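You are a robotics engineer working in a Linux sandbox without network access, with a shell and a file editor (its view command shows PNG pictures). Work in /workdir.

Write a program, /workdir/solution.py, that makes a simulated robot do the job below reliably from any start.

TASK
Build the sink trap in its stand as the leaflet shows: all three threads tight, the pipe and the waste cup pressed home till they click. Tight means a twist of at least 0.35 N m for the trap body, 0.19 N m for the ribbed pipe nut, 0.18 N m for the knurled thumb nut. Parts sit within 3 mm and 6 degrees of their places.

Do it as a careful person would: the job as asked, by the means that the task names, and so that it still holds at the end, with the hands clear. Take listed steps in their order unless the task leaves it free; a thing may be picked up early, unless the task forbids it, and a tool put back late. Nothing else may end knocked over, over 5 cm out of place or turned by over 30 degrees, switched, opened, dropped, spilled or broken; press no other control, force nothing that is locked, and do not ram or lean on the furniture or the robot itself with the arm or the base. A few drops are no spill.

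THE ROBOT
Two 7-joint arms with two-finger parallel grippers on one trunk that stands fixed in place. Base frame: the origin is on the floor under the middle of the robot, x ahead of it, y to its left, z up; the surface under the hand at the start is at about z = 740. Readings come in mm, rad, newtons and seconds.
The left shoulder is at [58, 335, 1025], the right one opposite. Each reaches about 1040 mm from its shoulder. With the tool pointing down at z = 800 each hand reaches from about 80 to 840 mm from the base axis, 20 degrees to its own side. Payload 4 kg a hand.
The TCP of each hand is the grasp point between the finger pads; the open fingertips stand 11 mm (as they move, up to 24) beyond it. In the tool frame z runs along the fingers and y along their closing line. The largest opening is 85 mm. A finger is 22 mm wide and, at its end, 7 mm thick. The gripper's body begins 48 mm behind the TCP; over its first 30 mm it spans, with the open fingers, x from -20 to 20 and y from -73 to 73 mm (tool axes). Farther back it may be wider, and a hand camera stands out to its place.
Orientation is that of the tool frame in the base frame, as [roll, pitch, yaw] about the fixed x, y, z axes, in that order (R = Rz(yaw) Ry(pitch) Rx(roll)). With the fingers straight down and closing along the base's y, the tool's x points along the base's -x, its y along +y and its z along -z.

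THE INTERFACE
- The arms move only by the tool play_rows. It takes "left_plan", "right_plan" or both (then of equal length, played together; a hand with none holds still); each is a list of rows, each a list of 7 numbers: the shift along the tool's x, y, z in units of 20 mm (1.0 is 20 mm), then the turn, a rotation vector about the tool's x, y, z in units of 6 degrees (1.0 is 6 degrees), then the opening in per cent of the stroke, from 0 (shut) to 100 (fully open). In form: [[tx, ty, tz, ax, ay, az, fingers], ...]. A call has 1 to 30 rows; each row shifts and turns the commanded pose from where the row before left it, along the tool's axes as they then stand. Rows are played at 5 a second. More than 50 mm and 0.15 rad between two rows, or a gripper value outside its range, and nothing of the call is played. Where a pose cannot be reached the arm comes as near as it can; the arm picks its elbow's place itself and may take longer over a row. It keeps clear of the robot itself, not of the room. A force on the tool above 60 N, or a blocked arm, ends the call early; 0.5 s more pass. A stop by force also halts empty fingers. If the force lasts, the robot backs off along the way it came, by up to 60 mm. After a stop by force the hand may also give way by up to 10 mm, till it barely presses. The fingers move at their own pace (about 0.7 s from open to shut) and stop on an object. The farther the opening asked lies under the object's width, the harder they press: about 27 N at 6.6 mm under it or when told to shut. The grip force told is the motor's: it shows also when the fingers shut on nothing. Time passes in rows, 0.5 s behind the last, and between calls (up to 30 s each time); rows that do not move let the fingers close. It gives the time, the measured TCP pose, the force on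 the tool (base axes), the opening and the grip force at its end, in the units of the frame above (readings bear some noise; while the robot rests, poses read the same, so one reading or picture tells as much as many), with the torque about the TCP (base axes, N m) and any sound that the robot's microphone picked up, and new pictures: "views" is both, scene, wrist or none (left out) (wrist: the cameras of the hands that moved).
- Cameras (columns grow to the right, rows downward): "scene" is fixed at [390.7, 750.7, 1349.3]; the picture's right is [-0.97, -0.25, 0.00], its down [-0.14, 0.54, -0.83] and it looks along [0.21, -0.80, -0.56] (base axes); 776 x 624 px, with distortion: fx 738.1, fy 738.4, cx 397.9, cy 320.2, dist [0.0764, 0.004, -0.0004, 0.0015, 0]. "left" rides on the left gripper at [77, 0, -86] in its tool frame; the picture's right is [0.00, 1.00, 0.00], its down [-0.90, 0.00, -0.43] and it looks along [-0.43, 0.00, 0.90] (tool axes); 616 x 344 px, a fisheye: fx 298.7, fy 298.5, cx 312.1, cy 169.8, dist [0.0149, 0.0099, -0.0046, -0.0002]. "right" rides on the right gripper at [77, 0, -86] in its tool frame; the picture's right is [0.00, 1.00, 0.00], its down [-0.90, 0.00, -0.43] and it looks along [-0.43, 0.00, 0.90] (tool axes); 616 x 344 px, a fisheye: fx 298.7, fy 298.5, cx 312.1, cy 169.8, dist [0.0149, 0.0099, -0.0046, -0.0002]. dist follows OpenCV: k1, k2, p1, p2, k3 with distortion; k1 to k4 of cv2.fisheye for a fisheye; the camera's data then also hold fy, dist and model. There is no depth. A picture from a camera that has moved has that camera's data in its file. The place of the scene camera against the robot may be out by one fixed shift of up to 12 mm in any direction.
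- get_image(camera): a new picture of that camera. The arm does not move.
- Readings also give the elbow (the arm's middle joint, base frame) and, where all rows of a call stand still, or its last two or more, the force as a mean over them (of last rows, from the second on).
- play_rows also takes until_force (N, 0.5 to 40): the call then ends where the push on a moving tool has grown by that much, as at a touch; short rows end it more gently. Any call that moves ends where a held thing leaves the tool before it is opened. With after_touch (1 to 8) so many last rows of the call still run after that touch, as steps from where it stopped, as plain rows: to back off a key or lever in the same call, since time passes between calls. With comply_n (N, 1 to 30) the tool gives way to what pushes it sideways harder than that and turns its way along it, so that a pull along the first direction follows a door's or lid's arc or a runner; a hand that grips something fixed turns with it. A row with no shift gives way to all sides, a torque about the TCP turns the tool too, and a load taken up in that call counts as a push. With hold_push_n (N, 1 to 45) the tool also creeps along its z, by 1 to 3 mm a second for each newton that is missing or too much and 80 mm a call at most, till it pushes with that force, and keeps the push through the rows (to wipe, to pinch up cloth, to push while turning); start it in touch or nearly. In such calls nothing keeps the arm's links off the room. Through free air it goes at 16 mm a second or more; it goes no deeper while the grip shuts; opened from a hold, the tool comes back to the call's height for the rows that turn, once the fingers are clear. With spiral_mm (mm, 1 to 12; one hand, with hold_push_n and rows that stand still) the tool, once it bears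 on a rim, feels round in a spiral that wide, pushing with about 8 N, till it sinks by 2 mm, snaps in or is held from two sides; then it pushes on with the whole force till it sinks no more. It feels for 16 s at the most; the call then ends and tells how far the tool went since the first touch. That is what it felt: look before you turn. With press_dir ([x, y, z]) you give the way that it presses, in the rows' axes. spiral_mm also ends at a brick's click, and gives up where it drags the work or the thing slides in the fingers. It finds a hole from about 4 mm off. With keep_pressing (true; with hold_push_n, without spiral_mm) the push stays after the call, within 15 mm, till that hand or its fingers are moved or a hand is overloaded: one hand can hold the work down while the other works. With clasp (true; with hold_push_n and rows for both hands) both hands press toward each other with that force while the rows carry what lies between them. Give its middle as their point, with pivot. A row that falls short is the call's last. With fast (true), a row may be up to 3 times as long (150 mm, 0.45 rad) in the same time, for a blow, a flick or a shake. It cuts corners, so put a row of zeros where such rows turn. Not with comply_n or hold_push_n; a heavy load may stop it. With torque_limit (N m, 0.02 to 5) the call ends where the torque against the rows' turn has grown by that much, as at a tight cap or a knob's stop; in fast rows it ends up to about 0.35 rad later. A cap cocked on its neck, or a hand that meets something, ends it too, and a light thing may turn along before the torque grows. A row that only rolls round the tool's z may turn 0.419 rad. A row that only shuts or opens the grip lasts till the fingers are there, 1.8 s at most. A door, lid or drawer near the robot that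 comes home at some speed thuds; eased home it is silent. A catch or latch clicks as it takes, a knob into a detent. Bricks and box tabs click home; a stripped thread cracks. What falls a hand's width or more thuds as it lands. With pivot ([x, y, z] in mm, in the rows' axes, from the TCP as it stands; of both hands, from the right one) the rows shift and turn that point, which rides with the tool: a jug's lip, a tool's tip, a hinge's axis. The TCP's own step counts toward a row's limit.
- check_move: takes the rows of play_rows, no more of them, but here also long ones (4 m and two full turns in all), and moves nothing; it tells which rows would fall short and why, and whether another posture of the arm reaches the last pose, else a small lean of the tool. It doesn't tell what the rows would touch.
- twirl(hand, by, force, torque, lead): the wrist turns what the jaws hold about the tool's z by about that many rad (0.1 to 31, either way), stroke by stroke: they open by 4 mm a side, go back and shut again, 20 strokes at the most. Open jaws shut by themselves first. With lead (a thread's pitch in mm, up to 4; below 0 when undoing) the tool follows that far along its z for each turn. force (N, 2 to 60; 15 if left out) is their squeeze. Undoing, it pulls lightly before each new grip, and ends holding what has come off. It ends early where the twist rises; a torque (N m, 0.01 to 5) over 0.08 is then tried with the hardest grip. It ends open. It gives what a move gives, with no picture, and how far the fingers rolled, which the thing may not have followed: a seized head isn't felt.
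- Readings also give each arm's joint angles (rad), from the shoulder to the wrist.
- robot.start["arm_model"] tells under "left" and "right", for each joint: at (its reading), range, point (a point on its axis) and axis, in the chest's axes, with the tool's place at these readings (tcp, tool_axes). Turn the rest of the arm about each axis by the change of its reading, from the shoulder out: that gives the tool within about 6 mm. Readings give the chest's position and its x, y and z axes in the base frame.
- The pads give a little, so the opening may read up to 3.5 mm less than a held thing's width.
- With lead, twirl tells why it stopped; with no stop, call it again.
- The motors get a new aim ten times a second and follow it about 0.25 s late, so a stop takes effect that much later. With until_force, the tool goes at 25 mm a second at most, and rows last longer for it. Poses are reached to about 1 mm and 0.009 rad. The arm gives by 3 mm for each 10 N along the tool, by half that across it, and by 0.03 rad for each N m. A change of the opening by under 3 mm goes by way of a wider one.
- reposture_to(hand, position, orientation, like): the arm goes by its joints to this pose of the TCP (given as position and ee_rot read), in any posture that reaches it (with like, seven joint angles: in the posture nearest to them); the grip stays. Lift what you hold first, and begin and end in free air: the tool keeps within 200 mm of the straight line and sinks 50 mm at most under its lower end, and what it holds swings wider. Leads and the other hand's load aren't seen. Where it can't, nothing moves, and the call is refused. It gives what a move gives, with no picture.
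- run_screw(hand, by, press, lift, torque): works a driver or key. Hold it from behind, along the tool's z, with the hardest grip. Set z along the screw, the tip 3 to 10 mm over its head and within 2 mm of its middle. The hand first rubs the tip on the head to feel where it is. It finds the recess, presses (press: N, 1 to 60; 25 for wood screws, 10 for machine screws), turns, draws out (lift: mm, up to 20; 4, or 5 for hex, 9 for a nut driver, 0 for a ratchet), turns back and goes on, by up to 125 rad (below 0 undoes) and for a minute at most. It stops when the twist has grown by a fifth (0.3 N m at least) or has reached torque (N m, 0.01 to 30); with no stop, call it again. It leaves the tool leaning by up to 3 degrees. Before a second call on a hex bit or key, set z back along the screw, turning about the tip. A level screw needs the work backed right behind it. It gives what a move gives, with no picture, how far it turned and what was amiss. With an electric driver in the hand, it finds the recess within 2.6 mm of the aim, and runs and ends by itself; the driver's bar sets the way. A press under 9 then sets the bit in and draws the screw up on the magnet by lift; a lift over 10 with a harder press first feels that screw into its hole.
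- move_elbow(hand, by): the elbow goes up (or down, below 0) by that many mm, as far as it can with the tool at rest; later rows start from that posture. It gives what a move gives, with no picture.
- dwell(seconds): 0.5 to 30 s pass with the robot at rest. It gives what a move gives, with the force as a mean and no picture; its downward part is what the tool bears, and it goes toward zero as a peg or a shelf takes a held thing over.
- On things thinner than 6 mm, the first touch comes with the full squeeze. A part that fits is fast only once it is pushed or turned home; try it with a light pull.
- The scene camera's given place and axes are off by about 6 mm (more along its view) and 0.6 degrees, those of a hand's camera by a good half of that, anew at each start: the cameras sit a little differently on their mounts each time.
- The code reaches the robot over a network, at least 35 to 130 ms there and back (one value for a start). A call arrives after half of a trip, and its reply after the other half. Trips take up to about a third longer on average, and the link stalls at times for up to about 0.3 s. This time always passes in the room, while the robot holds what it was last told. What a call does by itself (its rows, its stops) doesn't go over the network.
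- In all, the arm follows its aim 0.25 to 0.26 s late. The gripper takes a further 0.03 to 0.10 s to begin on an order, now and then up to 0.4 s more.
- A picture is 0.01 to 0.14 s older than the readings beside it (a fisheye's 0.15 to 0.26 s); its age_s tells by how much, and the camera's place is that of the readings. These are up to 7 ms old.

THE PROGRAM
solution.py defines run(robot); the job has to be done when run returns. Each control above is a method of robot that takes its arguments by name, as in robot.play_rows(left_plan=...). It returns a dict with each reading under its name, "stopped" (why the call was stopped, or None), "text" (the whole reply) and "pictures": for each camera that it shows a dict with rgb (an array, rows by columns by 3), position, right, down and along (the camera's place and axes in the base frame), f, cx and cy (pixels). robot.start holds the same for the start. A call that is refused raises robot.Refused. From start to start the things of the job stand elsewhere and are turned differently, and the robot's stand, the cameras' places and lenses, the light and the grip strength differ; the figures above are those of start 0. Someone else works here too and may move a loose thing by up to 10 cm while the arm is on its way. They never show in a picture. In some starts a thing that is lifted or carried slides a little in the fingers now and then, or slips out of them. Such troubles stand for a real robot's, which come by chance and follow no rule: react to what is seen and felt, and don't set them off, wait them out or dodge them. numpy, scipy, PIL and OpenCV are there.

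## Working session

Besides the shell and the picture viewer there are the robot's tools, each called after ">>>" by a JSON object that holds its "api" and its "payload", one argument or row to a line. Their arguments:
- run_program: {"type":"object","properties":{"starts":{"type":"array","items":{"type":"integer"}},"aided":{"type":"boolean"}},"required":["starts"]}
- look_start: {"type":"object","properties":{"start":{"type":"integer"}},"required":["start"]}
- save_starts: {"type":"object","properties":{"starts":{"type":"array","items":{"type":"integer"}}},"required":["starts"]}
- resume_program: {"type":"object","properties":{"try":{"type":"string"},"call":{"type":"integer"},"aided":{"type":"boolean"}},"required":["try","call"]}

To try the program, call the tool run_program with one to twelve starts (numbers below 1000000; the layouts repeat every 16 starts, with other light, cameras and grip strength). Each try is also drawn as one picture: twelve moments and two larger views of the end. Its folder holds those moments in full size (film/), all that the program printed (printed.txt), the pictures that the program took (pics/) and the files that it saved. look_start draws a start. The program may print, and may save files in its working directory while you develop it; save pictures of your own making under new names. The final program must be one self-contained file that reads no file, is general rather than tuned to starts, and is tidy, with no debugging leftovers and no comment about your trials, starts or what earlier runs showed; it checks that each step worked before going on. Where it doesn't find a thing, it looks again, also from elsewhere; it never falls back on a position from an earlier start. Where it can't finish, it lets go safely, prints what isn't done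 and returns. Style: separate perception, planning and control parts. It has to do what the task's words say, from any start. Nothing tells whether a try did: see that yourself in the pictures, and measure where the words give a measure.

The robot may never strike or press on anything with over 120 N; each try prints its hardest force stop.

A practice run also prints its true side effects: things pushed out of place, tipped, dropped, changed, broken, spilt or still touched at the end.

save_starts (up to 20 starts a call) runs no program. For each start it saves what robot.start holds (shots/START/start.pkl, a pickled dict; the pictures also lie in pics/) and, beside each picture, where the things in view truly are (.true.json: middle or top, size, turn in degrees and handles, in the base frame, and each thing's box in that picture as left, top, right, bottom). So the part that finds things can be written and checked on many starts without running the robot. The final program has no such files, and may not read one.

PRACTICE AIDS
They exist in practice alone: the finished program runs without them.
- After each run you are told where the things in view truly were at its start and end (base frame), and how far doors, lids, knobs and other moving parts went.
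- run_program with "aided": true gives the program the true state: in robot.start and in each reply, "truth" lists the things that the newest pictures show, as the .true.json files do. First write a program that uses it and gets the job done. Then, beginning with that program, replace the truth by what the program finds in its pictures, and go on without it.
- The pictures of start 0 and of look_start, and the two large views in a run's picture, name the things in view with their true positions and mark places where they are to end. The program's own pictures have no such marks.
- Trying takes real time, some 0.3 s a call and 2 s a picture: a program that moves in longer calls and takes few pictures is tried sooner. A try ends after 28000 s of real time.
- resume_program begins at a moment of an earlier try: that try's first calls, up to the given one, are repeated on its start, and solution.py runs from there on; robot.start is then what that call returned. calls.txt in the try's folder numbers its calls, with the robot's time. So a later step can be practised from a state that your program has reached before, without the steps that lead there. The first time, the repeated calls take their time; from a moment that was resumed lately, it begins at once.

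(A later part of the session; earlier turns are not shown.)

```bash
cd /workdir; cat src/h_control.py
```

```text
# ---------------------------------------------------------------- control

def row_between(a, b, opening):
    spin = Rotation.from_matrix(a.R.T @ b.R).as_rotvec(degrees=True)
    return [float(value) for value in (*into_frame(a, b.p) / 20, *spin / 6, min(opening / 0.85, 100))]


def rows_through(poses, opening):
    return [row_between(a, b, opening) for a, b in zip(poses, poses[1:])]


def evenly(a, b, count):
    return [a.towards(b, share) for share in np.linspace(0, 1, max(int(np.ceil(count)), 1) + 1)]


def eased(start, stops):
    """Poses a row apart through the stops, slower near each."""
    poses = [start]
    for a, b in zip([start, *stops], stops):
        t = np.linspace(0, 1, int(effort(a, b) / 38) + 2)[1:]
        poses += [a.towards(b, share) for share in (t + 3 * t ** 2 - 2 * t ** 3) / 2]
    return poses


class Rig:
    """Drives the arms, and keeps what the world knows of them up to date."""
    WRIST_DOWN, WRIST_UP = [0, 0.1, 0, 1.9, 0, 1.1, 0], [0, 0.5, 0, 2.3, 0, -1.0, 0]

    def __init__(self, robot, world):
        self.robot, self.world, self.reply, self.sounds = robot, world, robot.start, []
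        for arm in world.arms:
            arm.pose = arm.above(self.read(arm, "position"), 180 - self.wrist_angle(arm))
        self.note(robot.start)

    def read(self, arm, name):
        return np.array(self.reply[f"{arm.name}_{name}"], float)

    def wrist_angle(self, arm):
        return np.degrees(self.read(arm, "joint angles")[6])

    def note(self, reply):
        before = [self.wrist_angle(arm) for arm in self.world.arms]
        self.reply = {**self.reply, **reply, "pictures": None}
        self.sounds += [line for line in reply["text"].splitlines() if line.startswith("heard")]
        for arm, angle in zip(self.world.arms, before):
            R = Rotation.from_euler("xyz", self.read(arm, "ee_rot")).as_matrix()
            rolled = arm.side * (angle - self.wrist_angle(arm))
            arm.pose = Pose.of(self.read(arm, "position"), R, arm.pose.yaw + rolled)
            arm.opening = float(self.read(arm, "opening"))
        return reply

    def heard(self, sound):
        """Whether that sound has come since this was last asked."""
        count = len(self.sounds)
        self.sounds = [line for line in self.sounds if sound not in line]
        return len(self.sounds) < count

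    def play(self, plans, **options):
        """Plays each arm's rows. Returns whether one of the options' limits stopped them."""
        count = max(len(rows) for rows in plans.values())
        plans = {f"{arm.name}_plan": rows + [[0.0] * 6 + rows[-1][6:]] * (count - len(rows))
                 for arm, rows in plans.items()}
        for first in range(0, count, 30):
            stopped = self.note(self.robot.play_rows(
                **{name: rows[first:first + 30] for name, rows in plans.items()}, **options))["stopped"] or ""
            for arm in self.world.arms:
                if arm.part and ("left the tool" in stopped or arm.opening < GRIPS[arm.part].width / 3):
                    name, arm.part = arm.part.name, None
                    raise Trouble(f"the {name} left the fingers")
            if stopped and "asked" not in stopped:
                raise Trouble(f"a move was stopped: {stopped}")
            if stopped:
                return True
        return False

    def follow(self, ways, still=0):
        """Moves arms through their lists of poses, and rests for so many rows.

        With an elbow near a wall it goes a few rows at a time, and brings the elbow in as needed.
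        """
        paths = {arm: eased(arm.pose, way) for arm, way in ways.items()}
        plans = {arm: rows_through(path + path[-1:] * still, arm.asked) for arm, path in paths.items()}
        while plans:
            for arm in plans:
                if self.elbow_room(arm) < 135:
                    self.raise_elbow(arm, beyond=45)
            count = max(int(min(self.elbow_room(arm) - 70 for arm in plans) / 18), 3)
            count += still if max(len(rows) for rows in plans.values()) <= count + still else 0
            self.play({arm: rows[:count] for arm, rows in plans.items()})
            plans = {arm: rows[count:] for arm, rows in plans.items() if rows[count:]}

    def move(self, arm, *way, still=0):
        self.follow({arm: way}, still)

    def travel(self, goals, still=0):
        """Takes arms to their goals by clear paths."""
        for _ in range(3):
            self.follow({arm: route(self.world, arm, goal) for arm, goal in goals.items()}, still)
            for arm in goals:
                self.raise_elbow(arm)
            goals = {arm: goal for arm, goal in goals.items() if effort(arm.pose, goal) > 12}
            if not goals:
                return
            trace("  travel fell short", [(arm.name, arm.pose, goal) for arm, goal in goals.items()])  #dev
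        raise Trouble("a hand did not get to its goal")

    def elbow_room(self, arm):
        return self.world.room.wall_distance(self.read(arm, "elbow")) if self.world.room else 1000.0

    def raise_elbow(self, arm, beyond=170):
        """Takes the elbow back up if it has swung out or down by more than that."""
        off = arm.elbow(arm.pose) - self.read(arm, "elbow")
        if np.linalg.norm(off) > beyond:
            self.note(self.robot.move_elbow(hand=arm.name, by=float(np.clip(off[2] + 5, 10, 300))))
            trace("  elbow", arm.name, off, "->", arm.elbow(arm.pose) - self.read(arm, "elbow"), "room %.0f" % self.elbow_room(arm))  #dev

    def reposture(self, arm, pose):
        """Takes the arm to its home or level pose, with the elbow up and the wrist unwound."""
        like = self.WRIST_UP if pose is arm.level else self.WRIST_DOWN
        orientation = Rotation.from_matrix(pose.R).as_euler("xyz").tolist()
        try:
            self.note(self.robot.reposture_to(
                hand=arm.name, position=pose.p.tolist(), orientation=orientation, like=like))
            arm.pose = arm.pose_at(arm.pose.p, arm.pose.R)
        except self.robot.Refused:
            trace("  refused", traceback.format_exc()[-200:])  #dev
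            self.travel({arm: pose})

    def can_reach(self, arm, pose):
        if np.linalg.norm(pose.lean) < 25:
            return True
        over = arm.drawn_in(pose.backed(45).at_height(max(pose.p[2], 900)))
        rows = rows_through(evenly(arm.pose, over, 10) + evenly(over, pose, 3)[1:], arm.asked)
        return "fall short" not in self.robot.check_move(**{f"{arm.name}_plan": rows})["text"]

    def align(self, arm, goal, within=0.45):
        """Brings the hand to a pose close by, to a fraction of a millimetre."""
        for gain in (1.0, 0.8, 0.7, 0.6, 0.6):
            if np.linalg.norm((goal.p - arm.pose.p) * (1, 1, 0.8)) > within or effort(arm.pose, goal) > 4:
                self.move(arm, arm.pose.towards(goal, gain), still=1)

    def feel(self, arm, goal, force, step):
        """Moves in steps of so many mm till it meets that force. Returns whether it did."""
        path = evenly(arm.pose, goal, effort(arm.pose, goal) / step)
        return self.play({arm: rows_through(path, arm.asked)}, until_force=force)

    def fingers(self, arm, opening):
        """Opens or shuts the fingers; how far they came tells whether they hold anything."""
        arm.asked = opening
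        self.note(self.robot.play_rows(**{f"{arm.name}_plan": [row_between(arm.pose, arm.pose, opening)]}))

    def close_in_stages(self, arm, widths, rise=0.0):
        """Closes through these openings, drawing back so that the fingertips stay level or rise by so much."""
        poses = [arm.pose.backed(finger_reach(width) - finger_reach(widths[0]) + up)
                 for width, up in zip(widths, np.linspace(0, rise, len(widths)))]
        arm.asked = widths[-1]
        self.play({arm: [row_between(a, b, width) for a, b, width in zip(poses[:1] + poses, poses, widths)]})

    def turning_room(self, arm):
        """How far the hand can still turn clockwise."""
        return min(LAST_TWIST - arm.twist(arm.pose), self.wrist_angle(arm) + 160)

    def roll(self, arm, angle, pace, **options):
        """Turns the hand clockwise by `pace` degrees a row. Returns how far it turned, and whether it met a limit."""
        start = arm.pose
        path = evenly(start, replace(start, yaw=start.yaw - angle), abs(angle) / pace)
        stopped = self.play({arm: rows_through(path, arm.asked)}, **options)
        return start.yaw - arm.pose.yaw, stopped

    def wait(self, seconds):
        self.note(self.robot.dwell(seconds=seconds))

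    def look(self, arm):
        picture = self.note(self.robot.get_image(camera=arm.name))["pictures"][arm.name]
        return View(picture, arm.mount, arm.pose, arm.opening)

    def look_from(self, goals):
        self.travel(goals, still=2)
        return [self.look(arm) for arm in goals]
```

```bash
cd /workdir; cat src/a_head.py src/c_geom.py src/d_parts.py
```

```text
"""Builds the sink trap in its stand.

Parts of this file: the parts' shapes, geometry, perception, planning, control, the job.
Lengths are in mm, angles in degrees and forces in newtons, all in the base frame.
"""
import heapq
import itertools
from contextlib import suppress
from copy import copy
from dataclasses import dataclass, field, replace
from functools import cache, cached_property

import cv2
import numpy as np
from scipy import ndimage
from scipy.optimize import linear_sum_assignment
from scipy.spatial.transform import Rotation

UP = np.array([0.0, 0.0, 1.0])


class Trouble(Exception):
    """A step did not come out as planned."""


# ---------------------------------------------------------------- geometry

def unit(v):
    v = np.asarray(v, float)
    return v / np.maximum(np.linalg.norm(v, axis=-1, keepdims=True), 1e-9)


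def turn(rotvec):
    """The rotation matrix of a rotation vector in degrees."""
    return cv2.Rodrigues(np.radians(np.asarray(rotvec, float)))[0]


def heading(angle):
    a = np.radians(angle)
    return np.stack([np.cos(a), np.sin(a), np.zeros_like(a)], -1)


def bearing(v):
    return float(np.degrees(np.arctan2(v[1], v[0])))


def wrap(angle, period=360.0):
    return (angle + period / 2) % period - period / 2


def signed(*values):
    return sorted({sign * value for value in values for sign in (1, -1)})


def angle_between(a, b):
    return float(np.degrees(np.arccos(np.clip(unit(a) @ unit(b), -1, 1))))


def swing(a, b):
    """The shortest rotation that takes direction a to direction b."""
    normal = np.cross(a, b)
    if np.linalg.norm(normal) < 1e-9:
        normal = np.cross(a, [1.0, 0.3, 0.0])
    return turn(unit(normal) * angle_between(a, b))


FINGERS_DOWN = np.diag([-1.0, 1.0, -1.0])


@dataclass(frozen=True)
class Pose:
    """A hand's pose: fingers down, turned by yaw (not wrapped), then leaned towards `lean`."""
    p: np.ndarray
    yaw: float
    lean: tuple = (0.0, 0.0)

    @cached_property
    def R(self):
        return turn([self.lean[1], -self.lean[0], 0]) @ turn(UP * self.yaw) @ FINGERS_DOWN

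    @staticmethod
    def of(p, R, near_yaw):
        lean = unit(R[:2, 2]) * angle_between(R[:, 2], -UP)
        flat = turn([lean[1], -lean[0], 0]).T @ R @ FINGERS_DOWN
        return Pose(np.array(p, float), near_yaw + wrap(bearing(flat[:, 0]) - near_yaw), tuple(lean))

    def moved(self, shift):
        return replace(self, p=self.p + shift)

    def backed(self, distance):
        return self.moved(-self.R[:, 2] * distance)

    def at_height(self, z):
        return self.moved(UP * (z - self.p[2]))

    def turned(self, angle, about):
        """Turned about the upright through a point."""
        R = turn(UP * angle)
        return Pose(about + R @ (self.p - about), self.yaw + angle, tuple(R[:2, :2] @ self.lean))

    def towards(self, other, share):
        lean = np.add(self.lean, np.subtract(other.lean, self.lean) * share)
        return Pose(self.p + (other.p - self.p) * share, self.yaw + (other.yaw - self.yaw) * share, tuple(lean))


def finger_reach(opening):
    """How far the fingertips stand beyond the TCP: they swing forward as they close."""
    return 57.15 * np.sqrt(1 - ((opening / 2 - 5) / 57.15) ** 2) - 32.5


@dataclass(frozen=True)
class Place:
    """Where a thing is: the middle of its foot and its axes, z being the leaflet's up."""
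    p: np.ndarray
    R: np.ndarray = field(default_factory=lambda: np.eye(3))

    @property
    def axis(self):
        return self.R[:, 2]

    @property
    def tilt(self):
        return angle_between(self.axis, UP)

    @property
    def yaw(self):
        return bearing(self.R[:, 0])

    def at(self, height):
        return self.p + self.axis * height

    def moved(self, shift):
        return Place(self.p + shift, self.R)

    def turned(self, R, about):
        return Place(about + R @ (self.p - about), R @ self.R)


def from_frame(frame, points):
    return np.asarray(points, float) @ frame.R.T + frame.p


def into_frame(frame, points):
    return (np.asarray(points, float) - frame.p) @ frame.R


def carried_by(frame, place):
    return Place(from_frame(frame, place.p), frame.R @ place.R)


def relative_to(frame, place):
    return Place(into_frame(frame, place.p), frame.R.T @ place.R)


class Lathe:
    """A solid of revolution. Its profile, (radius, height), runs up the outside and down the inside."""
    GRAIN, BORDER = 0.25, 12.0

    def __init__(self, profile, frame=None, band=()):
        self.profile = np.array(profile, float)
        self.frame = frame or Place(np.zeros(3))
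        self.band = band
        self.high = self.profile.max(0) + self.BORDER
        self.low = np.array([0.0, self.profile[:, 1].min() - self.BORDER])
        solid = np.zeros(np.rint((self.high - self.low) / self.GRAIN).astype(int)[::-1] + 1, np.uint8)
        cv2.fillPoly(solid, [np.rint((self.profile - self.low) / self.GRAIN * 16).astype(np.int32)], 1, shift=4)
        outside, inside = (ndimage.distance_transform_edt(solid == v) for v in (0, 1))
        self.field = (outside - np.maximum(inside - 1, 0)) * self.GRAIN

    def distance(self, points):
        q = into_frame(self.frame, points)
        flat = np.stack([np.hypot(q[..., 0], q[..., 1]), q[..., 2]], -1)
        near = np.clip(flat, self.low, self.high)
        cell = np.rint((near - self.low) / self.GRAIN).astype(int)
        return self.field[cell[..., 1], cell[..., 0]] + np.linalg.norm(flat - near, axis=-1)

    def edges(self, eye, spacing):
        """The rims and the outline as seen from `eye`: points, steps along them, and the way out of the solid."""
        eye, found = into_frame(self.frame, eye), []
        sides = np.roll(self.profile, -1, 0) - self.profile
        faces = unit(sides)[:, ::-1] * [1, -1]
        for (r, h), below, above in zip(self.profile, np.roll(faces, 1, 0), faces):
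            a = np.linspace(0, 360, int(2 * np.pi * r / spacing), endpoint=False)
            sight = np.stack([heading(a) @ eye - r, np.full(len(a), eye[2] - h)], 1)
            outline = (sight @ below) * (sight @ above) < 0
            out = (heading(a) * (below + above)[0] + UP * (below + above)[1]) * outline[:, None]
            rim = np.stack([heading(a) * r + UP * h, heading(a + 90), out], 1)
            found.append(rim[outline | (below @ above < 0.4)])
        for (r, h), inward in zip(self.band, (UP, -UP)):
            a = np.linspace(0, 360, int(2 * np.pi * r / spacing), endpoint=False)
            found.append(np.stack([heading(a) * r + UP * h, heading(a + 90), np.tile(inward, (len(a), 1))], 1))
        for start, side, (out, up) in zip(self.profile, sides, faces):
            cosine = (out * start[0] + up * (start[1] - eye[2])) / max(out * np.hypot(*eye[:2]), 1e-6)
            if out > 0.1 and abs(cosine) < 0.98:
                count = int(np.linalg.norm(side) / spacing)
                line = np.array([[start + side * (k + 0.5) / count, unit(side), (out, up)] for k in range(count)])
                for a in bearing(eye) + np.degrees(np.arccos(cosine)) * np.array([-1, 1]):
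                    found.append(line.reshape(-1, 3, 2) @ np.array([heading(a), UP]))
        points, along, out = np.vstack(found).swapaxes(0, 1)
        return from_frame(self.frame, points), along @ self.frame.R.T * spacing, out @ self.frame.R.T

    def circle(self, radius, height):
        return from_frame(self.frame, heading(np.arange(0, 360, 15)) * radius + UP * height)

    @cached_property
    def hulls(self):
        """Convex sets of points whose pictures together cover the outline."""
        return [np.vstack([self.circle(*a), self.circle(*b)])
                for a, b in zip(self.profile, self.profile[1:]) if b[1] > a[1]]

    @cached_property
    def bore(self):
        """The two ends of the hole that goes right through, if there is one."""
        top = self.profile[self.profile[:, 1] == self.profile[:, 1].max()][-1]
        return [self.circle(*top), self.circle(*self.profile[-1])] if self.profile[:, 0].min() > 0 else []


class Block:
    """A box between two corners."""
    bore = ()

    def __init__(self, low, high):
        self.middle, self.half = np.add(low, high) / 2, np.abs(np.subtract(high, low)) / 2

    def distance(self, points):
        gap = np.abs(points - self.middle) - self.half
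        return np.linalg.norm(np.maximum(gap, 0), axis=-1) + np.minimum(gap.max(-1), 0)

    def edges(self, eye, spacing):
        """The level edges, short of the rounded corners."""
        points, tangents = [], []
        for k, side, top in itertools.product((0, 1), (-1, 1), (-1, 1)):
            along = np.eye(3)[k]
            steps = np.arange(12 - self.half[k], self.half[k] - 12, 1.5 * spacing)
            points.append(self.middle + self.half * (side * np.eye(3)[1 - k] + top * UP) + np.outer(steps, along))
            tangents.append(np.tile(along, (len(steps), 1)))
        return np.vstack(points), np.vstack(tangents) * spacing, np.vstack(tangents) * 0

    def skin(self, spacing):
        counts = np.ceil(2 * self.half / spacing).astype(int) + 1
        grid = np.stack(np.meshgrid(*(np.linspace(-1, 1, n) for n in counts)), -1).reshape(-1, 3)
        return self.middle + self.half * grid[np.abs(grid).max(1) > 0.999]

    @cached_property
    def hulls(self):
        return [self.skin(40)]


# ---------------------------------------------------------------- the parts and the hand

@dataclass(frozen=True, eq=False)
class Part:
    name: str
    colour: str
    pieces: tuple

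    @cached_property
    def height(self):
        return self.skin[:, 2].max()

    @cached_property
    def radius(self):
        return self.pieces[0].profile[:, 0].max()

    def distance(self, place, points):
        local = into_frame(place, points)
        return np.min([piece.distance(local) for piece in self.pieces], 0)

    @property
    def round(self):
        return self not in (STAND, BODY)

    @property
    def is_seal(self):
        return self.height < 8

    @cached_property
    def skin(self):
        return np.unique(np.vstack([hull for piece in self.pieces for hull in piece.hulls]).round(3), axis=0)

    @cached_property
    def span(self):
        """How far it reaches from its middle."""
        return np.linalg.norm(self.skin - UP * self.height / 2, axis=1).max()

    def middle(self, place):
        return place.at(self.height / 2)

    def flipped(self, place):
        return place.turned(turn(place.R[:, 1] * 180), self.middle(place))

    def lowest(self, place):
        return from_frame(place, self.skin)[:, 2].min()

    def highest(self, place):
        return from_frame(place, self.skin)[:, 2].max()


OUTLET = Place(np.array([0.0, 0.0, 31.0]), turn([0, 90, 0]))
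STAND = Part("stand", "brown", (
    Lathe([(41, 20), (41, 42.5), (39.5, 44), (28.5, 44), (27.5, 20)]), Block((-75, -65, 0), (75, 65, 20))))
BOWL = Part("bowl", "white", (
    Lathe([(0, 0), (24, 0), (27, 3), (27, 41), (29.7, 44.7), (29.7, 50), (24, 50), (24, 60.5), (22.5, 62),
           (20.4, 62), (20.4, 5), (0, 5)]),))
BOWL_SEAL = Part("bowl seal", "black", (
    Lathe([(27, 0), (28.5, 0.5), (28.9, 2), (28.5, 3.5), (26.8, 4), (25.1, 3.5), (24.5, 2), (24.9, 0.6)]),))
BODY = Part("trap body", "white", (
    Lathe([(28.7, 0), (28.7, 49.7), (24, 55.3), (19, 55.3), (19, 68), (16.8, 68), (16.8, 42.3), (25, 42.3), (25, 0)]),
    Lathe([(16, 22), (16, 49.5), (13.5, 49.5), (13.5, 22)], OUTLET)))
PIPE = Part("inlet pipe", "white", (
    Lathe([(15.5, 0), (15.5, 78), (13.8, 78), (13.8, 0)], band=[(15.8, 68), (15.8, 71.2)]),))
PIPE_SEAL = Part("pipe seal", "red", (Lathe([(19.4, 0), (19.4, 5.5), (18.6, 6), (16.7, 6), (17, 0)]),))
PIPE_NUT = Part("pipe nut", "white", (
    Lathe([(24.5, 0), (24.5, 17.8), (23.2, 19.3), (16.3, 19.3), (16.3, 17.5), (20.8, 17.5), (20.8, 0)]),))
CUP = Part("waste cup", "grey", (
    Lathe([(0, 20), (15.7, 20), (15.7, 0), (19.5, 0), (19.5, 21.5), (28.5, 28.2), (28.5, 40.2), (21.7, 40.2),
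           (21.7, 43), (19.9, 43), (19.9, 27), (0, 27)]),
    Lathe([(0, 25), (3, 25), (3, 47), (1.5, 48.5), (0, 48.5)])))
GASKET = Part("sink gasket", "blue", (
    Lathe([(28.7, 0), (28.7, 4), (28.2, 4.5), (23.6, 4.5), (23.2, 4), (23.2, 0)]),))
FLANGE = Part("waste flange", "grey", (
    Lathe([(0, 0), (17, 0), (19.3, 12), (29.6, 12), (29.6, 13.6), (27.7, 15), (18.5, 15), (16.8, 12.5), (16, 1.8),
           (0, 1.8)]),))
THUMB_NUT = Part("thumb nut", "grey", (
    Lathe([(0, 10), (3.2, 10), (3.2, 0), (9.6, 0), (9.6, 3.5), (6.2, 7), (6.2, 14), (14.1, 19.3), (14.1, 28.7),
           (12.5, 31), (0, 31)]),))
DRYING_BOARD = Part("drying board", "green", (Block((-155, -410, 0), (155, 410, 7)),))
PARTS = (STAND, BOWL, BOWL_SEAL, BODY, PIPE, PIPE_SEAL, PIPE_NUT, CUP, GASKET, FLANGE, THUMB_NUT)
LYING = {CUP: 72, FLANGE: 45, THUMB_NUT: 78}


def finger_blocks(opening):
    """The moving parts of a hand, in the tool frame."""
    tip, inner = finger_reach(opening), opening / 2
    return [Block((-half, side * near, tip - back), (half, side * far, tip - front))
            for side in (-1, 1)
            for half, near, far, front, back in [(11, inner, inner + 8, 0, 18), (11, inner, inner + 14, 18, 40),
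                                                 (14, inner - 1, inner + 26, 40, 56),
                                                 (20, inner / 2 + 2, inner / 2 + 50, 56, 85)]]


HAND_BLOCKS = [Block((-38, -38, -230), (38, 38, -75)), Block((-52, -15, -118), (-33, 15, -75)),
               Block((38, -17, -135), (99, 17, -76)), Block((35, -48, -160), (77, 48, -135)),
               Block((-20, -62, -95), (20, 62, -60))]


@dataclass(frozen=True)
class Room:
    """The table with its drying board and the walls, placed by the board's middle; the leaflet; a stand's plate."""
    middle: np.ndarray
    leaflet: Place
    stand: Place = None

    TABLE_Z, BOARD_Z, RIB_Z = 740.0, 747.0, 754.0
    BOARD = np.array([155.0, 410.0])
    TABLE = np.array([[-415.0, -595.0], [385.0, 595.0]])
    RIBS = {BOWL_SEAL: (50, 160), PIPE_SEAL: (90, -150), GASKET: (-5, -270)}
    LEAFLET = Block((0, -212, -200), (305, 212, 0))

    def ground(self, points):
        """The height of what things stand on."""
        flat = points[..., :2] - self.middle
        height = np.where((np.abs(flat) < self.BOARD).all(-1), self.BOARD_Z, self.TABLE_Z)
        for seal, rib in self.RIBS.items():
            height = np.where((np.abs(flat - rib) < (seal.radius + 6, 7.5)).all(-1), self.RIB_Z, height)
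        if self.stand:
            plate = STAND.pieces[1]
            over = (np.abs(into_frame(self.stand, points)[..., :2]) < plate.half[:2]).all(-1)
            height = np.where(over, self.stand.p[2] + 2 * plate.half[2], height)
        return height

    def on_table(self, points, border=0):
        flat = points[..., :2] - self.middle
        return ((flat > self.TABLE[0] + border) & (flat < self.TABLE[1] - border)).all(-1)

    def rest(self, part, R, middle):
        """The part, turned by R, lowered to the ground with its middle over a point."""
        place = Place(np.array([*middle[:2], 0.0]) - R[:, 2] * part.height / 2, R)
        skin = from_frame(place, part.skin)
        return place.moved(UP * (self.ground(skin) - skin[:, 2]).max())

    def levelled(self, part, place):
        """The part set flat on the ground, on the end that is lower."""
        level = swing(place.axis, UP if place.tilt < 90 else -UP)
        return self.rest(part, level @ place.R, part.middle(place))

    def leaning(self, part, place):
        """The part tipped off a step that runs under it, if there is one."""
        level = self.levelled(part, place)
        heights = self.ground(from_frame(level, part.skin))
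        if np.ptp(heights) == 0:
            return None
        tipped = [self.rest(part, turn(heading(way) * tilt) @ level.R, part.middle(level))
                  for way in range(0, 360, 15) for tilt in range(6, 31, 2)]
        return min(tipped, key=lambda other: part.middle(other)[2])

    def settled(self, part, place):
        """Where a part comes to rest that is let go in this place."""
        tilt = 0 if place.tilt < 45 else LYING.get(part, 90)
        axis = turn(heading(bearing(place.axis) + 90) * tilt) @ UP
        return self.rest(part, swing(place.axis, axis) @ place.R, part.middle(place))

    def wall_distance(self, points):
        flat = points[..., :2] - self.middle
        return np.minimum(flat[..., 1] - self.TABLE[0, 1], self.TABLE[1, 0] - flat[..., 0])

    def distance(self, points):
        """How far points are from the leaflet and the walls."""
        return np.minimum(self.wall_distance(points), self.LEAFLET.distance(into_frame(self.leaflet, points)))
```

```bash
cd /workdir; cat src/e_view.py; cat dev/hooks.py
```

```text
# ---------------------------------------------------------------- perception: pictures

class Mount:
    """How a hand's camera really sits, against its given place: a shift and a turn in its own axes."""

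    def __init__(self):
        self.set(np.zeros(6))

    def set(self, error):
        self.error, self.place = error, Place(error[:3], turn(error[3:]))


class View:
    """One picture of a hand's camera."""

    def __init__(self, picture, mount, tool, opening):
        self.rgb = np.asarray(picture["rgb"], np.uint8)
        axes = np.array([picture["right"], picture["down"], picture["along"]], float).T
        self.given = Place(np.array(picture["position"], float), Rotation.from_matrix(axes).as_matrix())
        self.focal = np.array([picture["f"], picture.get("fy", picture["f"])], float)
        self.centre = np.array([picture["cx"], picture["cy"]], float)
        self.dist = np.array(picture["dist"], float)
        self.mount, self.tool, self.opening = mount, tool, opening
        self.size = np.array(self.rgb.shape[1::-1])

    @property
    def camera(self):
        return carried_by(self.given, self.mount.place)

    def bend(self, angle):
        k, square = self.dist, angle * angle
        return angle * (1 + square * (k[0] + square * (k[1] + square * (k[2] + square * k[3]))))

    def project(self, points):
        q = into_frame(self.camera, points)
        off = np.hypot(q[..., 0], q[..., 1]) + 1e-9
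        bent = self.bend(np.minimum(np.arctan2(off, q[..., 2]), 1.45))
        return self.centre + self.focal * q[..., :2] * (bent / off)[..., None]

    def sample(self, image, pixels, smooth=True):
        """The image's values at these pixels, and zero outside it."""
        flat = np.asarray(pixels, np.float32).reshape(-1, 2)
        padded = np.pad(flat, ((0, -len(flat) % 512), (0, 0))).reshape(-1, 512, 2)
        values = cv2.remap(image, padded, None, cv2.INTER_CUBIC if smooth else cv2.INTER_NEAREST)
        return values.reshape(-1, *image.shape[2:])[:len(flat)].reshape(pixels.shape[:-1] + image.shape[2:])

    def on_plane(self, frame):
        """Where the line of sight of every second pixel meets the frame's x-y plane, in that frame."""
        flat = (np.indices(self.size).T[::2, ::2] + 0.5 - self.centre) / self.focal
        table = np.linspace(0, 1.45, 200)
        angle = np.interp(np.linalg.norm(flat, axis=-1, keepdims=True), self.bend(table), table)
        camera = relative_to(frame, self.camera)
        rays = np.dstack([unit(flat) * np.sin(angle), np.cos(angle)]) @ camera.R.T
        return camera.p + rays * (camera.p[2] / np.maximum(-rays[..., 2:], 1e-3))

    def paint(self, hulls, frame):
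        """The pixels covered by convex sets of points given in a frame."""
        mask = np.zeros(self.rgb.shape[:2], np.uint8)
        pixels = np.rint(self.project(from_frame(frame, np.vstack(hulls))) * 8).astype(np.int32)
        for corners in np.split(pixels, np.cumsum([len(hull) for hull in hulls])[:-1]):
            cv2.fillConvexPoly(mask, cv2.convexHull(corners), 1, shift=3)
        return mask

    def outline(self, part, place):
        """The pixels that a part covers."""
        mask = np.zeros(self.rgb.shape[:2], np.uint8)
        for piece in part.pieces:
            solid = self.paint(piece.hulls, place)
            if piece.bore:
                solid[self.paint(piece.bore[:1], place) & self.paint(piece.bore[1:], place) > 0] = 0
            mask |= solid
        return mask

    @cached_property
    def usable(self):
        """1 where neither the hand's own fingers nor the lens's dark corners are in the way."""
        hidden = self.paint([block.skin(15) for block in finger_blocks(self.opening)], self.tool)
        rows, columns = np.indices(hidden.shape)
        hidden[np.hypot(columns - self.size[0] / 2, rows - self.size[1] / 2) > 0.53 * self.size[0]] = 1
        hidden[[0, -1]] = hidden[:, [0, -1]] = 1
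        return 1 - cv2.dilate(hidden, np.ones((5, 5), np.uint8))

    @cached_property
    def tints(self):
        """How red, blue and bright each pixel is; the green board sets the white balance and the exposure."""
        light = np.log(cv2.GaussianBlur(self.rgb.astype(np.float32), (0, 0), 0.7) + 8)
        red, blue, bright = light[..., 0] - light[..., 1], light[..., 2] - light[..., 1], light[..., 1]
        board = (red < -0.24) & (blue < -0.04) & (blue > -0.42) & (bright > 4)
        if board.sum() < 1500:
            return red - 0.02, blue + 0.05, bright - np.median(bright) + 0.2
        return (red - np.clip(np.median(red[board]) + 0.39, -0.1, 0.1),
                blue - np.clip(np.median(blue[board]) + 0.17, -0.15, 0.1), bright - np.median(bright[board]))

    def likeness(self, colour):
        """How much each pixel looks like the colour, from -1 to 1; 0 where it does not tell."""
        red, blue, bright = self.tints
        green, wood = -0.92 * red - 0.4 * blue, 0.55 * red - 0.83 * blue
        lit, tests = 1, {
            "green": [(green, 0.15, 0.3), (blue, 0.1, 0)],
            "blue": [(blue, 0.05, 0.3)],
            "red": [(red, 0.15, 0.5), (blue + 0.3 * red, -0.25, -0.05)],
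            "brown": [(wood, 0.36, 0.52), (red, 0.1, 0.25)],
        }.get(colour)
        if colour == "black":
            groove = cv2.morphologyEx(bright, cv2.MORPH_BLACKHAT, np.ones((19, 19), np.uint8))
            tests = [(bright, -0.3, -0.6), (groove, 0.25, 0.65), (green, 0.42, 0.3)]
        elif tests is None:
            lit = np.clip((bright + 1.2) / 0.5, 0, 1)
            tests = [(green, 0.27, 0.13), (wood, 0.24, 0.12), (blue, 0.25, 0.15), (red, 0.4, 0.3)]
            tests += {"white": [(np.maximum(bright, -0.6), -1, 0.3)],
                      "grey": [(np.minimum(bright, 0.6), 1.2, 0.2)]}.get(colour, [])
        return (np.minimum.reduce([ramp(*test) for test in tests]) * lit * self.usable).astype(np.float32)


def ramp(values, low, high):
    """-1 at `low` and 1 at `high`."""
    return np.clip((values - low) / (high - low), 0, 1) * 2 - 1


# ---------------------------------------------------------------- perception: fitting a shape to edges

STANDS_OUT_BY = {"white": (0, 0, 1), "black": (0, -1, 0), "red": (1, -1, 0), "blue": (0, -1, 1)}


@dataclass
class Edges:
    """Points on a model's edges, as a view shows them. Where `sided`, the normal points off the part."""
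    points: np.ndarray
    pixels: np.ndarray
    normals: np.ndarray
    sided: np.ndarray
    weights: np.ndarray


def in_sight(view, points, things):
    """Which of the points the view shows, with none of these things before them."""
    keep = view.sample(view.usable, view.project(points), smooth=False) > 0
    steps = np.geomspace(0.8, 110, 45)[:, None]
    for thing, where in things:
        sight = points[keep, None] + steps * unit(view.camera.p - points[keep])[:, None]
        keep[keep] = thing.distance(where, sight).min(1, initial=1) > -0.2
    return keep


def visible_edges(view, part, place, others=(), spacing=2.5):
    found = [piece.edges(into_frame(place, view.camera.p), spacing) for piece in part.pieces]
    points, along, out = (np.vstack(column) @ place.R.T for column in zip(*found))
    keep = in_sight(view, points + place.p, [(part, place), *others])
    points = points[keep] + place.p
    pixels = view.project(points)
    along = (view.project(points + along[keep] / 10) - pixels) * 10
    normals = unit(along)[:, ::-1] * [1, -1]
    outward = ((view.project(points + out[keep] / 10) - pixels) * normals).sum(1)
    return Edges(points, pixels, normals * np.where(outward < 0, -1, 1)[:, None], outward != 0,
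                 np.minimum(np.linalg.norm(along, axis=1) / 3, 1))


def edge_peaks(view, edges, colour, reach):
    """Along each normal: the offsets (pixels) at which the picture has edges, and their strength, 0 to 1."""
    offsets = np.arange(-reach - 1.5, reach + 2, 0.5)
    line = edges.pixels[:, None] + offsets[:, None] * edges.normals[:, None]
    aside = edges.normals[:, None, ::-1] * [1.2, -1.2]
    shades = np.sqrt(sum(view.sample(view.rgb, line + k * aside).astype(float) for k in (-1, 0, 1)) / 3 + 25)
    change = shades[:, 2:] - shades[:, :-2]
    slope = np.linalg.norm(change, axis=-1)
    before, here, after = slope[:, :-2], slope[:, 1:-1], slope[:, 2:]
    shift = np.clip((after - before) / np.maximum(4 * here - 2 * before - 2 * after, 1e-6), -0.5, 0.5)
    strength = np.where((here > before) & (here >= after), here ** 2 / (here ** 2 + 0.5 ** 2), 0)
    wrong_way = edges.sided[:, None] & (change[:, 1:-1] @ STANDS_OUT_BY.get(colour, (0, 0, 0)) > 0)
    return offsets[2:-2] + shift / 2, strength * np.where(wrong_way, 0.25, 1) * edges.weights[:, None]


def edge_rates(view, edges, about, axes):
    """How far each edge point moves along its normal for a shift (mm) and a turn (degrees) about a point."""
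    pull = np.stack([((view.project(edges.points + d) - edges.pixels) * edges.normals).sum(1) / 0.05
                     for d in np.eye(3) * 0.05], 1)
    return np.hstack([pull @ axes, np.radians(np.cross(edges.points - about, pull)) @ axes])


def agreement(offsets, strength, expected, width):
    return strength * np.exp(-0.5 * ((offsets - expected[..., None]) / width) ** 2)


def best_guess(offsets, strength, rates, spread, count=2500):
    """The one of many trial moves that puts most of the model's edges on edges of the picture."""
    reach, some = offsets.shape[1] / 4, slice(None, None, 1 + len(rates) // 400)
    table, rates = ndimage.maximum_filter1d(strength[some], 3, axis=1), rates[some]
    table = np.pad(ndimage.gaussian_filter1d(table, 1.5, axis=1), ((0, 0), (1, 1))).astype(np.float32)
    chance, best = np.random.default_rng(0), np.zeros(len(spread))
    for scale in (1.0, 0.4):
        trials = np.vstack([best, best + chance.normal(size=(count, len(spread))) * spread * scale])
        cells = np.clip((trials @ rates.T + reach) * 2 + 1, 0, table.shape[1] - 1).astype(int)
        best = trials[table[np.arange(len(table)), cells].sum(1).argmax()]
    return best


@dataclass
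class Fit:
    place: Place
    edges: float
    length: float


def fit_edges(views, part, place, spread, others=(), axes=np.eye(3), mount=None, search=True, pivot=None):
    """Moves a part's model till its edges lie on those in the pictures.

    `spread` tells how far off the given place may be: mm along, then degrees about, the three `axes`
    through its middle or the `pivot`.
    With `mount`, the error of that camera mount is fitted too. Blur may swell or shrink the outline a little.
    """
    spread = np.array([*spread, *([3, 3, 3, 0.4, 0.4, 0.4] if mount else []), 0.6], float)
    moved, step = np.concatenate([np.zeros(6), mount.error if mount else [], [0]]), np.zeros(len(spread))
    for reach, widths in [(16 if search else 6, (2.0, 1.5)), (6, (1.5, 1.2, 1.0)), (3, (0.9, 0.8, 0.7))]:
        about, found = part.middle(place) if pivot is None else pivot, []
        for view in views:
            edges = visible_edges(view, part, place, others)
            if len(edges.points):
                rates = [edge_rates(view, edges, about, axes), edges.sided]
                if mount:
                    rates.insert(1, -edge_rates(view, edges, view.camera.p, view.camera.R))
                found.append((*edge_peaks(view, edges, part.colour, reach), np.column_stack(rates), edges.weights))
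        if not found:
            return Fit(place, 0.0, 0)
        offsets, strength, rates, length = (np.concatenate(column) for column in zip(*found))
        step = best_guess(offsets, strength, rates, spread) if reach > 6 else np.append(step[:-1] * 0, step[-1])
        for width in np.repeat(widths, 2):
            weights = agreement(offsets, strength, rates @ step, width)
            total = weights.sum(1)
            aim = (weights * offsets).sum(1) / (total + 1e-9)
            weighted = rates.T * np.minimum(total, 1) * 0.3
            step = np.linalg.solve(weighted @ rates + np.diag(spread ** -2), weighted @ aim - moved / spread ** 2)
        place = place.turned(turn(axes @ step[3:6]), about).moved(axes @ step[:3])
        moved[:-1] += step[:-1]
        if mount:
            mount.set(moved[6:-1])
    return Fit(place, agreement(offsets, strength, rates @ step, 0.8).max(1).sum() / length.sum(), length.sum())


# ======== development hooks
import pickle, os, time, traceback, copyreg
np.set_printoptions(precision=1, suppress=True, linewidth=250)
TRUE_NAMES = {STAND: 'trap stand', BOWL: 'trap bowl', BOWL_SEAL: 'bowl seal', BODY: 'trap body', PIPE: 'inlet pipe', PIPE_SEAL: 'pipe seal',
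              PIPE_NUT: 'ribbed pipe nut', CUP: 'waste cup', GASKET: 'sink gasket', FLANGE: 'steel waste flange', THUMB_NUT: 'knurled thumb nut'}
class DEV: rig = None; truth = {}; pics = 0; calls = 0; out = None; n = 0; live = False
Pose.__repr__ = lambda s: 'P(%s y%.0f l%s)' % (s.p, s.yaw, np.array(s.lean).round())
Place.__repr__ = lambda s: 'L(%s t%.1f y%.0f)' % (s.p, s.tilt, s.yaw)
Sighting.__repr__ = lambda s: '%s a%.0f s%.2f e%.2f' % (s.place, s.area, s.share, s.edges)
def trace(*a):
    if DEV.live: print('%4.0f #%d' % (DEV.rig.reply['time'] if DEV.rig else 0, DEV.calls), *a, file=DEV.out, flush=True)
    elif os.environ.get('TRACE'): print(*a)
def truly(part):
    t = DEV.truth.get(TRUE_NAMES[part])
    return '' if not t else 'T(%.0f %.0f z%.0f-%.0f t%d y%.0f)' % (*true_middle(part)[:2], *t['foot_top_z'], t['tilt'], t['yaw'])
def true_middle(part):
    t = DEV.truth[TRUE_NAMES[part]]; c = np.array(t['centre'], float)
    return c - heading(t['yaw']) * 10.5 if part is BODY else c
def report(tag, *parts):
    w = DEV.rig.world
    for part in parts:
        pl = w.places.get(part) or next((carried_by(a.pose, a.hold) for a in w.arms if a.part is part), None)
        err = part.middle(pl) - true_middle(part) if pl and TRUE_NAMES[part] in DEV.truth else ''
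        trace('  >', tag, part.name, pl, 'err', err, truly(part))
def part_named(n): return next(p for p in (*PARTS, DRYING_BOARD) if p.name == n)
def plain(x):
    if isinstance(x, Part): return ('part', x.name)
    if isinstance(x, View): return ('view', x.number, x.mount.error, plain(Place(x.tool.p, x.tool.R)), x.opening, x.camera_name)
    if isinstance(x, Place): return ('place', x.p, x.R)
    if isinstance(x, Pose): return ('pose', x.p, x.yaw, x.lean)
    if isinstance(x, Room): return ('room', x.middle, plain(x.leaflet), plain(x.stand))
    if isinstance(x, (list, tuple)): return [plain(y) for y in x]
    if isinstance(x, dict): return [[plain(k), plain(v)] for k, v in x.items()]
    if isinstance(x, Arm): return ('arm', x.name, plain(x.pose), x.opening, x.asked, plain(x.part), plain(x.hold))
    if isinstance(x, World): return ('world', plain(x.arms), plain(x.room), plain(x.places), plain(x.built), plain(x.site))
    if callable(x) or isinstance(x, Grasp): return None
    return x
def record(kind, **k):
    with open('log.pkl', 'ab') as f: pickle.dump(dict(kind=kind, call=DEV.calls, truth=dict(DEV.truth), **k), f)
def logged(name):
    f = globals()[name]
    def g(*a):
        if not DEV.live: return f(*a)
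        args = plain(a); out = None
        try: out = f(*a); return out
        finally: record(name, args=args, out=plain(out))
    globals()[name] = g
for name in [n for n in globals() if n.startswith(('find_', 'plan_site', 'plan_direct', 'plan_moving', 'fit_mount')) and n not in ('find_alike', 'find_leaflet', 'find_tower')]: logged(name)
_note, _look, _run = Rig.note, Rig.look, run
def note(s, reply):
    DEV.rig = s
    for t in reply.get('truth') or []: DEV.truth[t['name']] = t
    ex = [l[:200] for l in reply['text'].split('\n') if not l.startswith(('left_', 'right_', 'chest', 'time')) and 'joints allow' not in l and 'was asked' not in l and 'amount asked' not in l and l != 'taken']
    r = _note(s, reply)
    if ex and DEV.calls: trace('  !', ex)
    return r
def look(s, arm):
    v = _look(s, arm); v.number = DEV.pics; v.camera_name = arm.name; DEV.pics += 1
    record('picture', number=v.number, png=cv2.imencode('.png', v.rgb)[1], data=dict(position=v.given.p, right=v.given.R[:, 0], down=v.given.R[:, 1], along=v.given.R[:, 2], f=v.focal[0], fy=v.focal[1], cx=v.centre[0], cy=v.centre[1], dist=v.dist))
    return v
class Counting:
    def __init__(s, r): s.r = r
    def __getattr__(s, n):
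        a = getattr(s.r, n)
        if n in ('start', 'Refused'): return a
        def g(**k):
            DEV.calls += 1
            return a(**k)
        return g
def run(robot):
    DEV.live = True; DEV.out = open('trace.txt', 'w')
    import builtins; say = builtins.print
    globals()['print'] = lambda *a, **k: (say(*a, **k), None if 'file' in k else trace('PRINT', *a))
    try: _run(Counting(robot))
    except Exception:
        trace(traceback.format_exc()); say(traceback.format_exc()[-600:]); record('crash', args=plain([DEV.rig.world]))
    import resource; say('time', DEV.rig.reply['time'], 'cpu', round(time.process_time()), 'calls', DEV.calls, 'pics', DEV.pics, 'MB', resource.getrusage(0).ru_maxrss // 1000)
Rig.note, Rig.look = note, look
```

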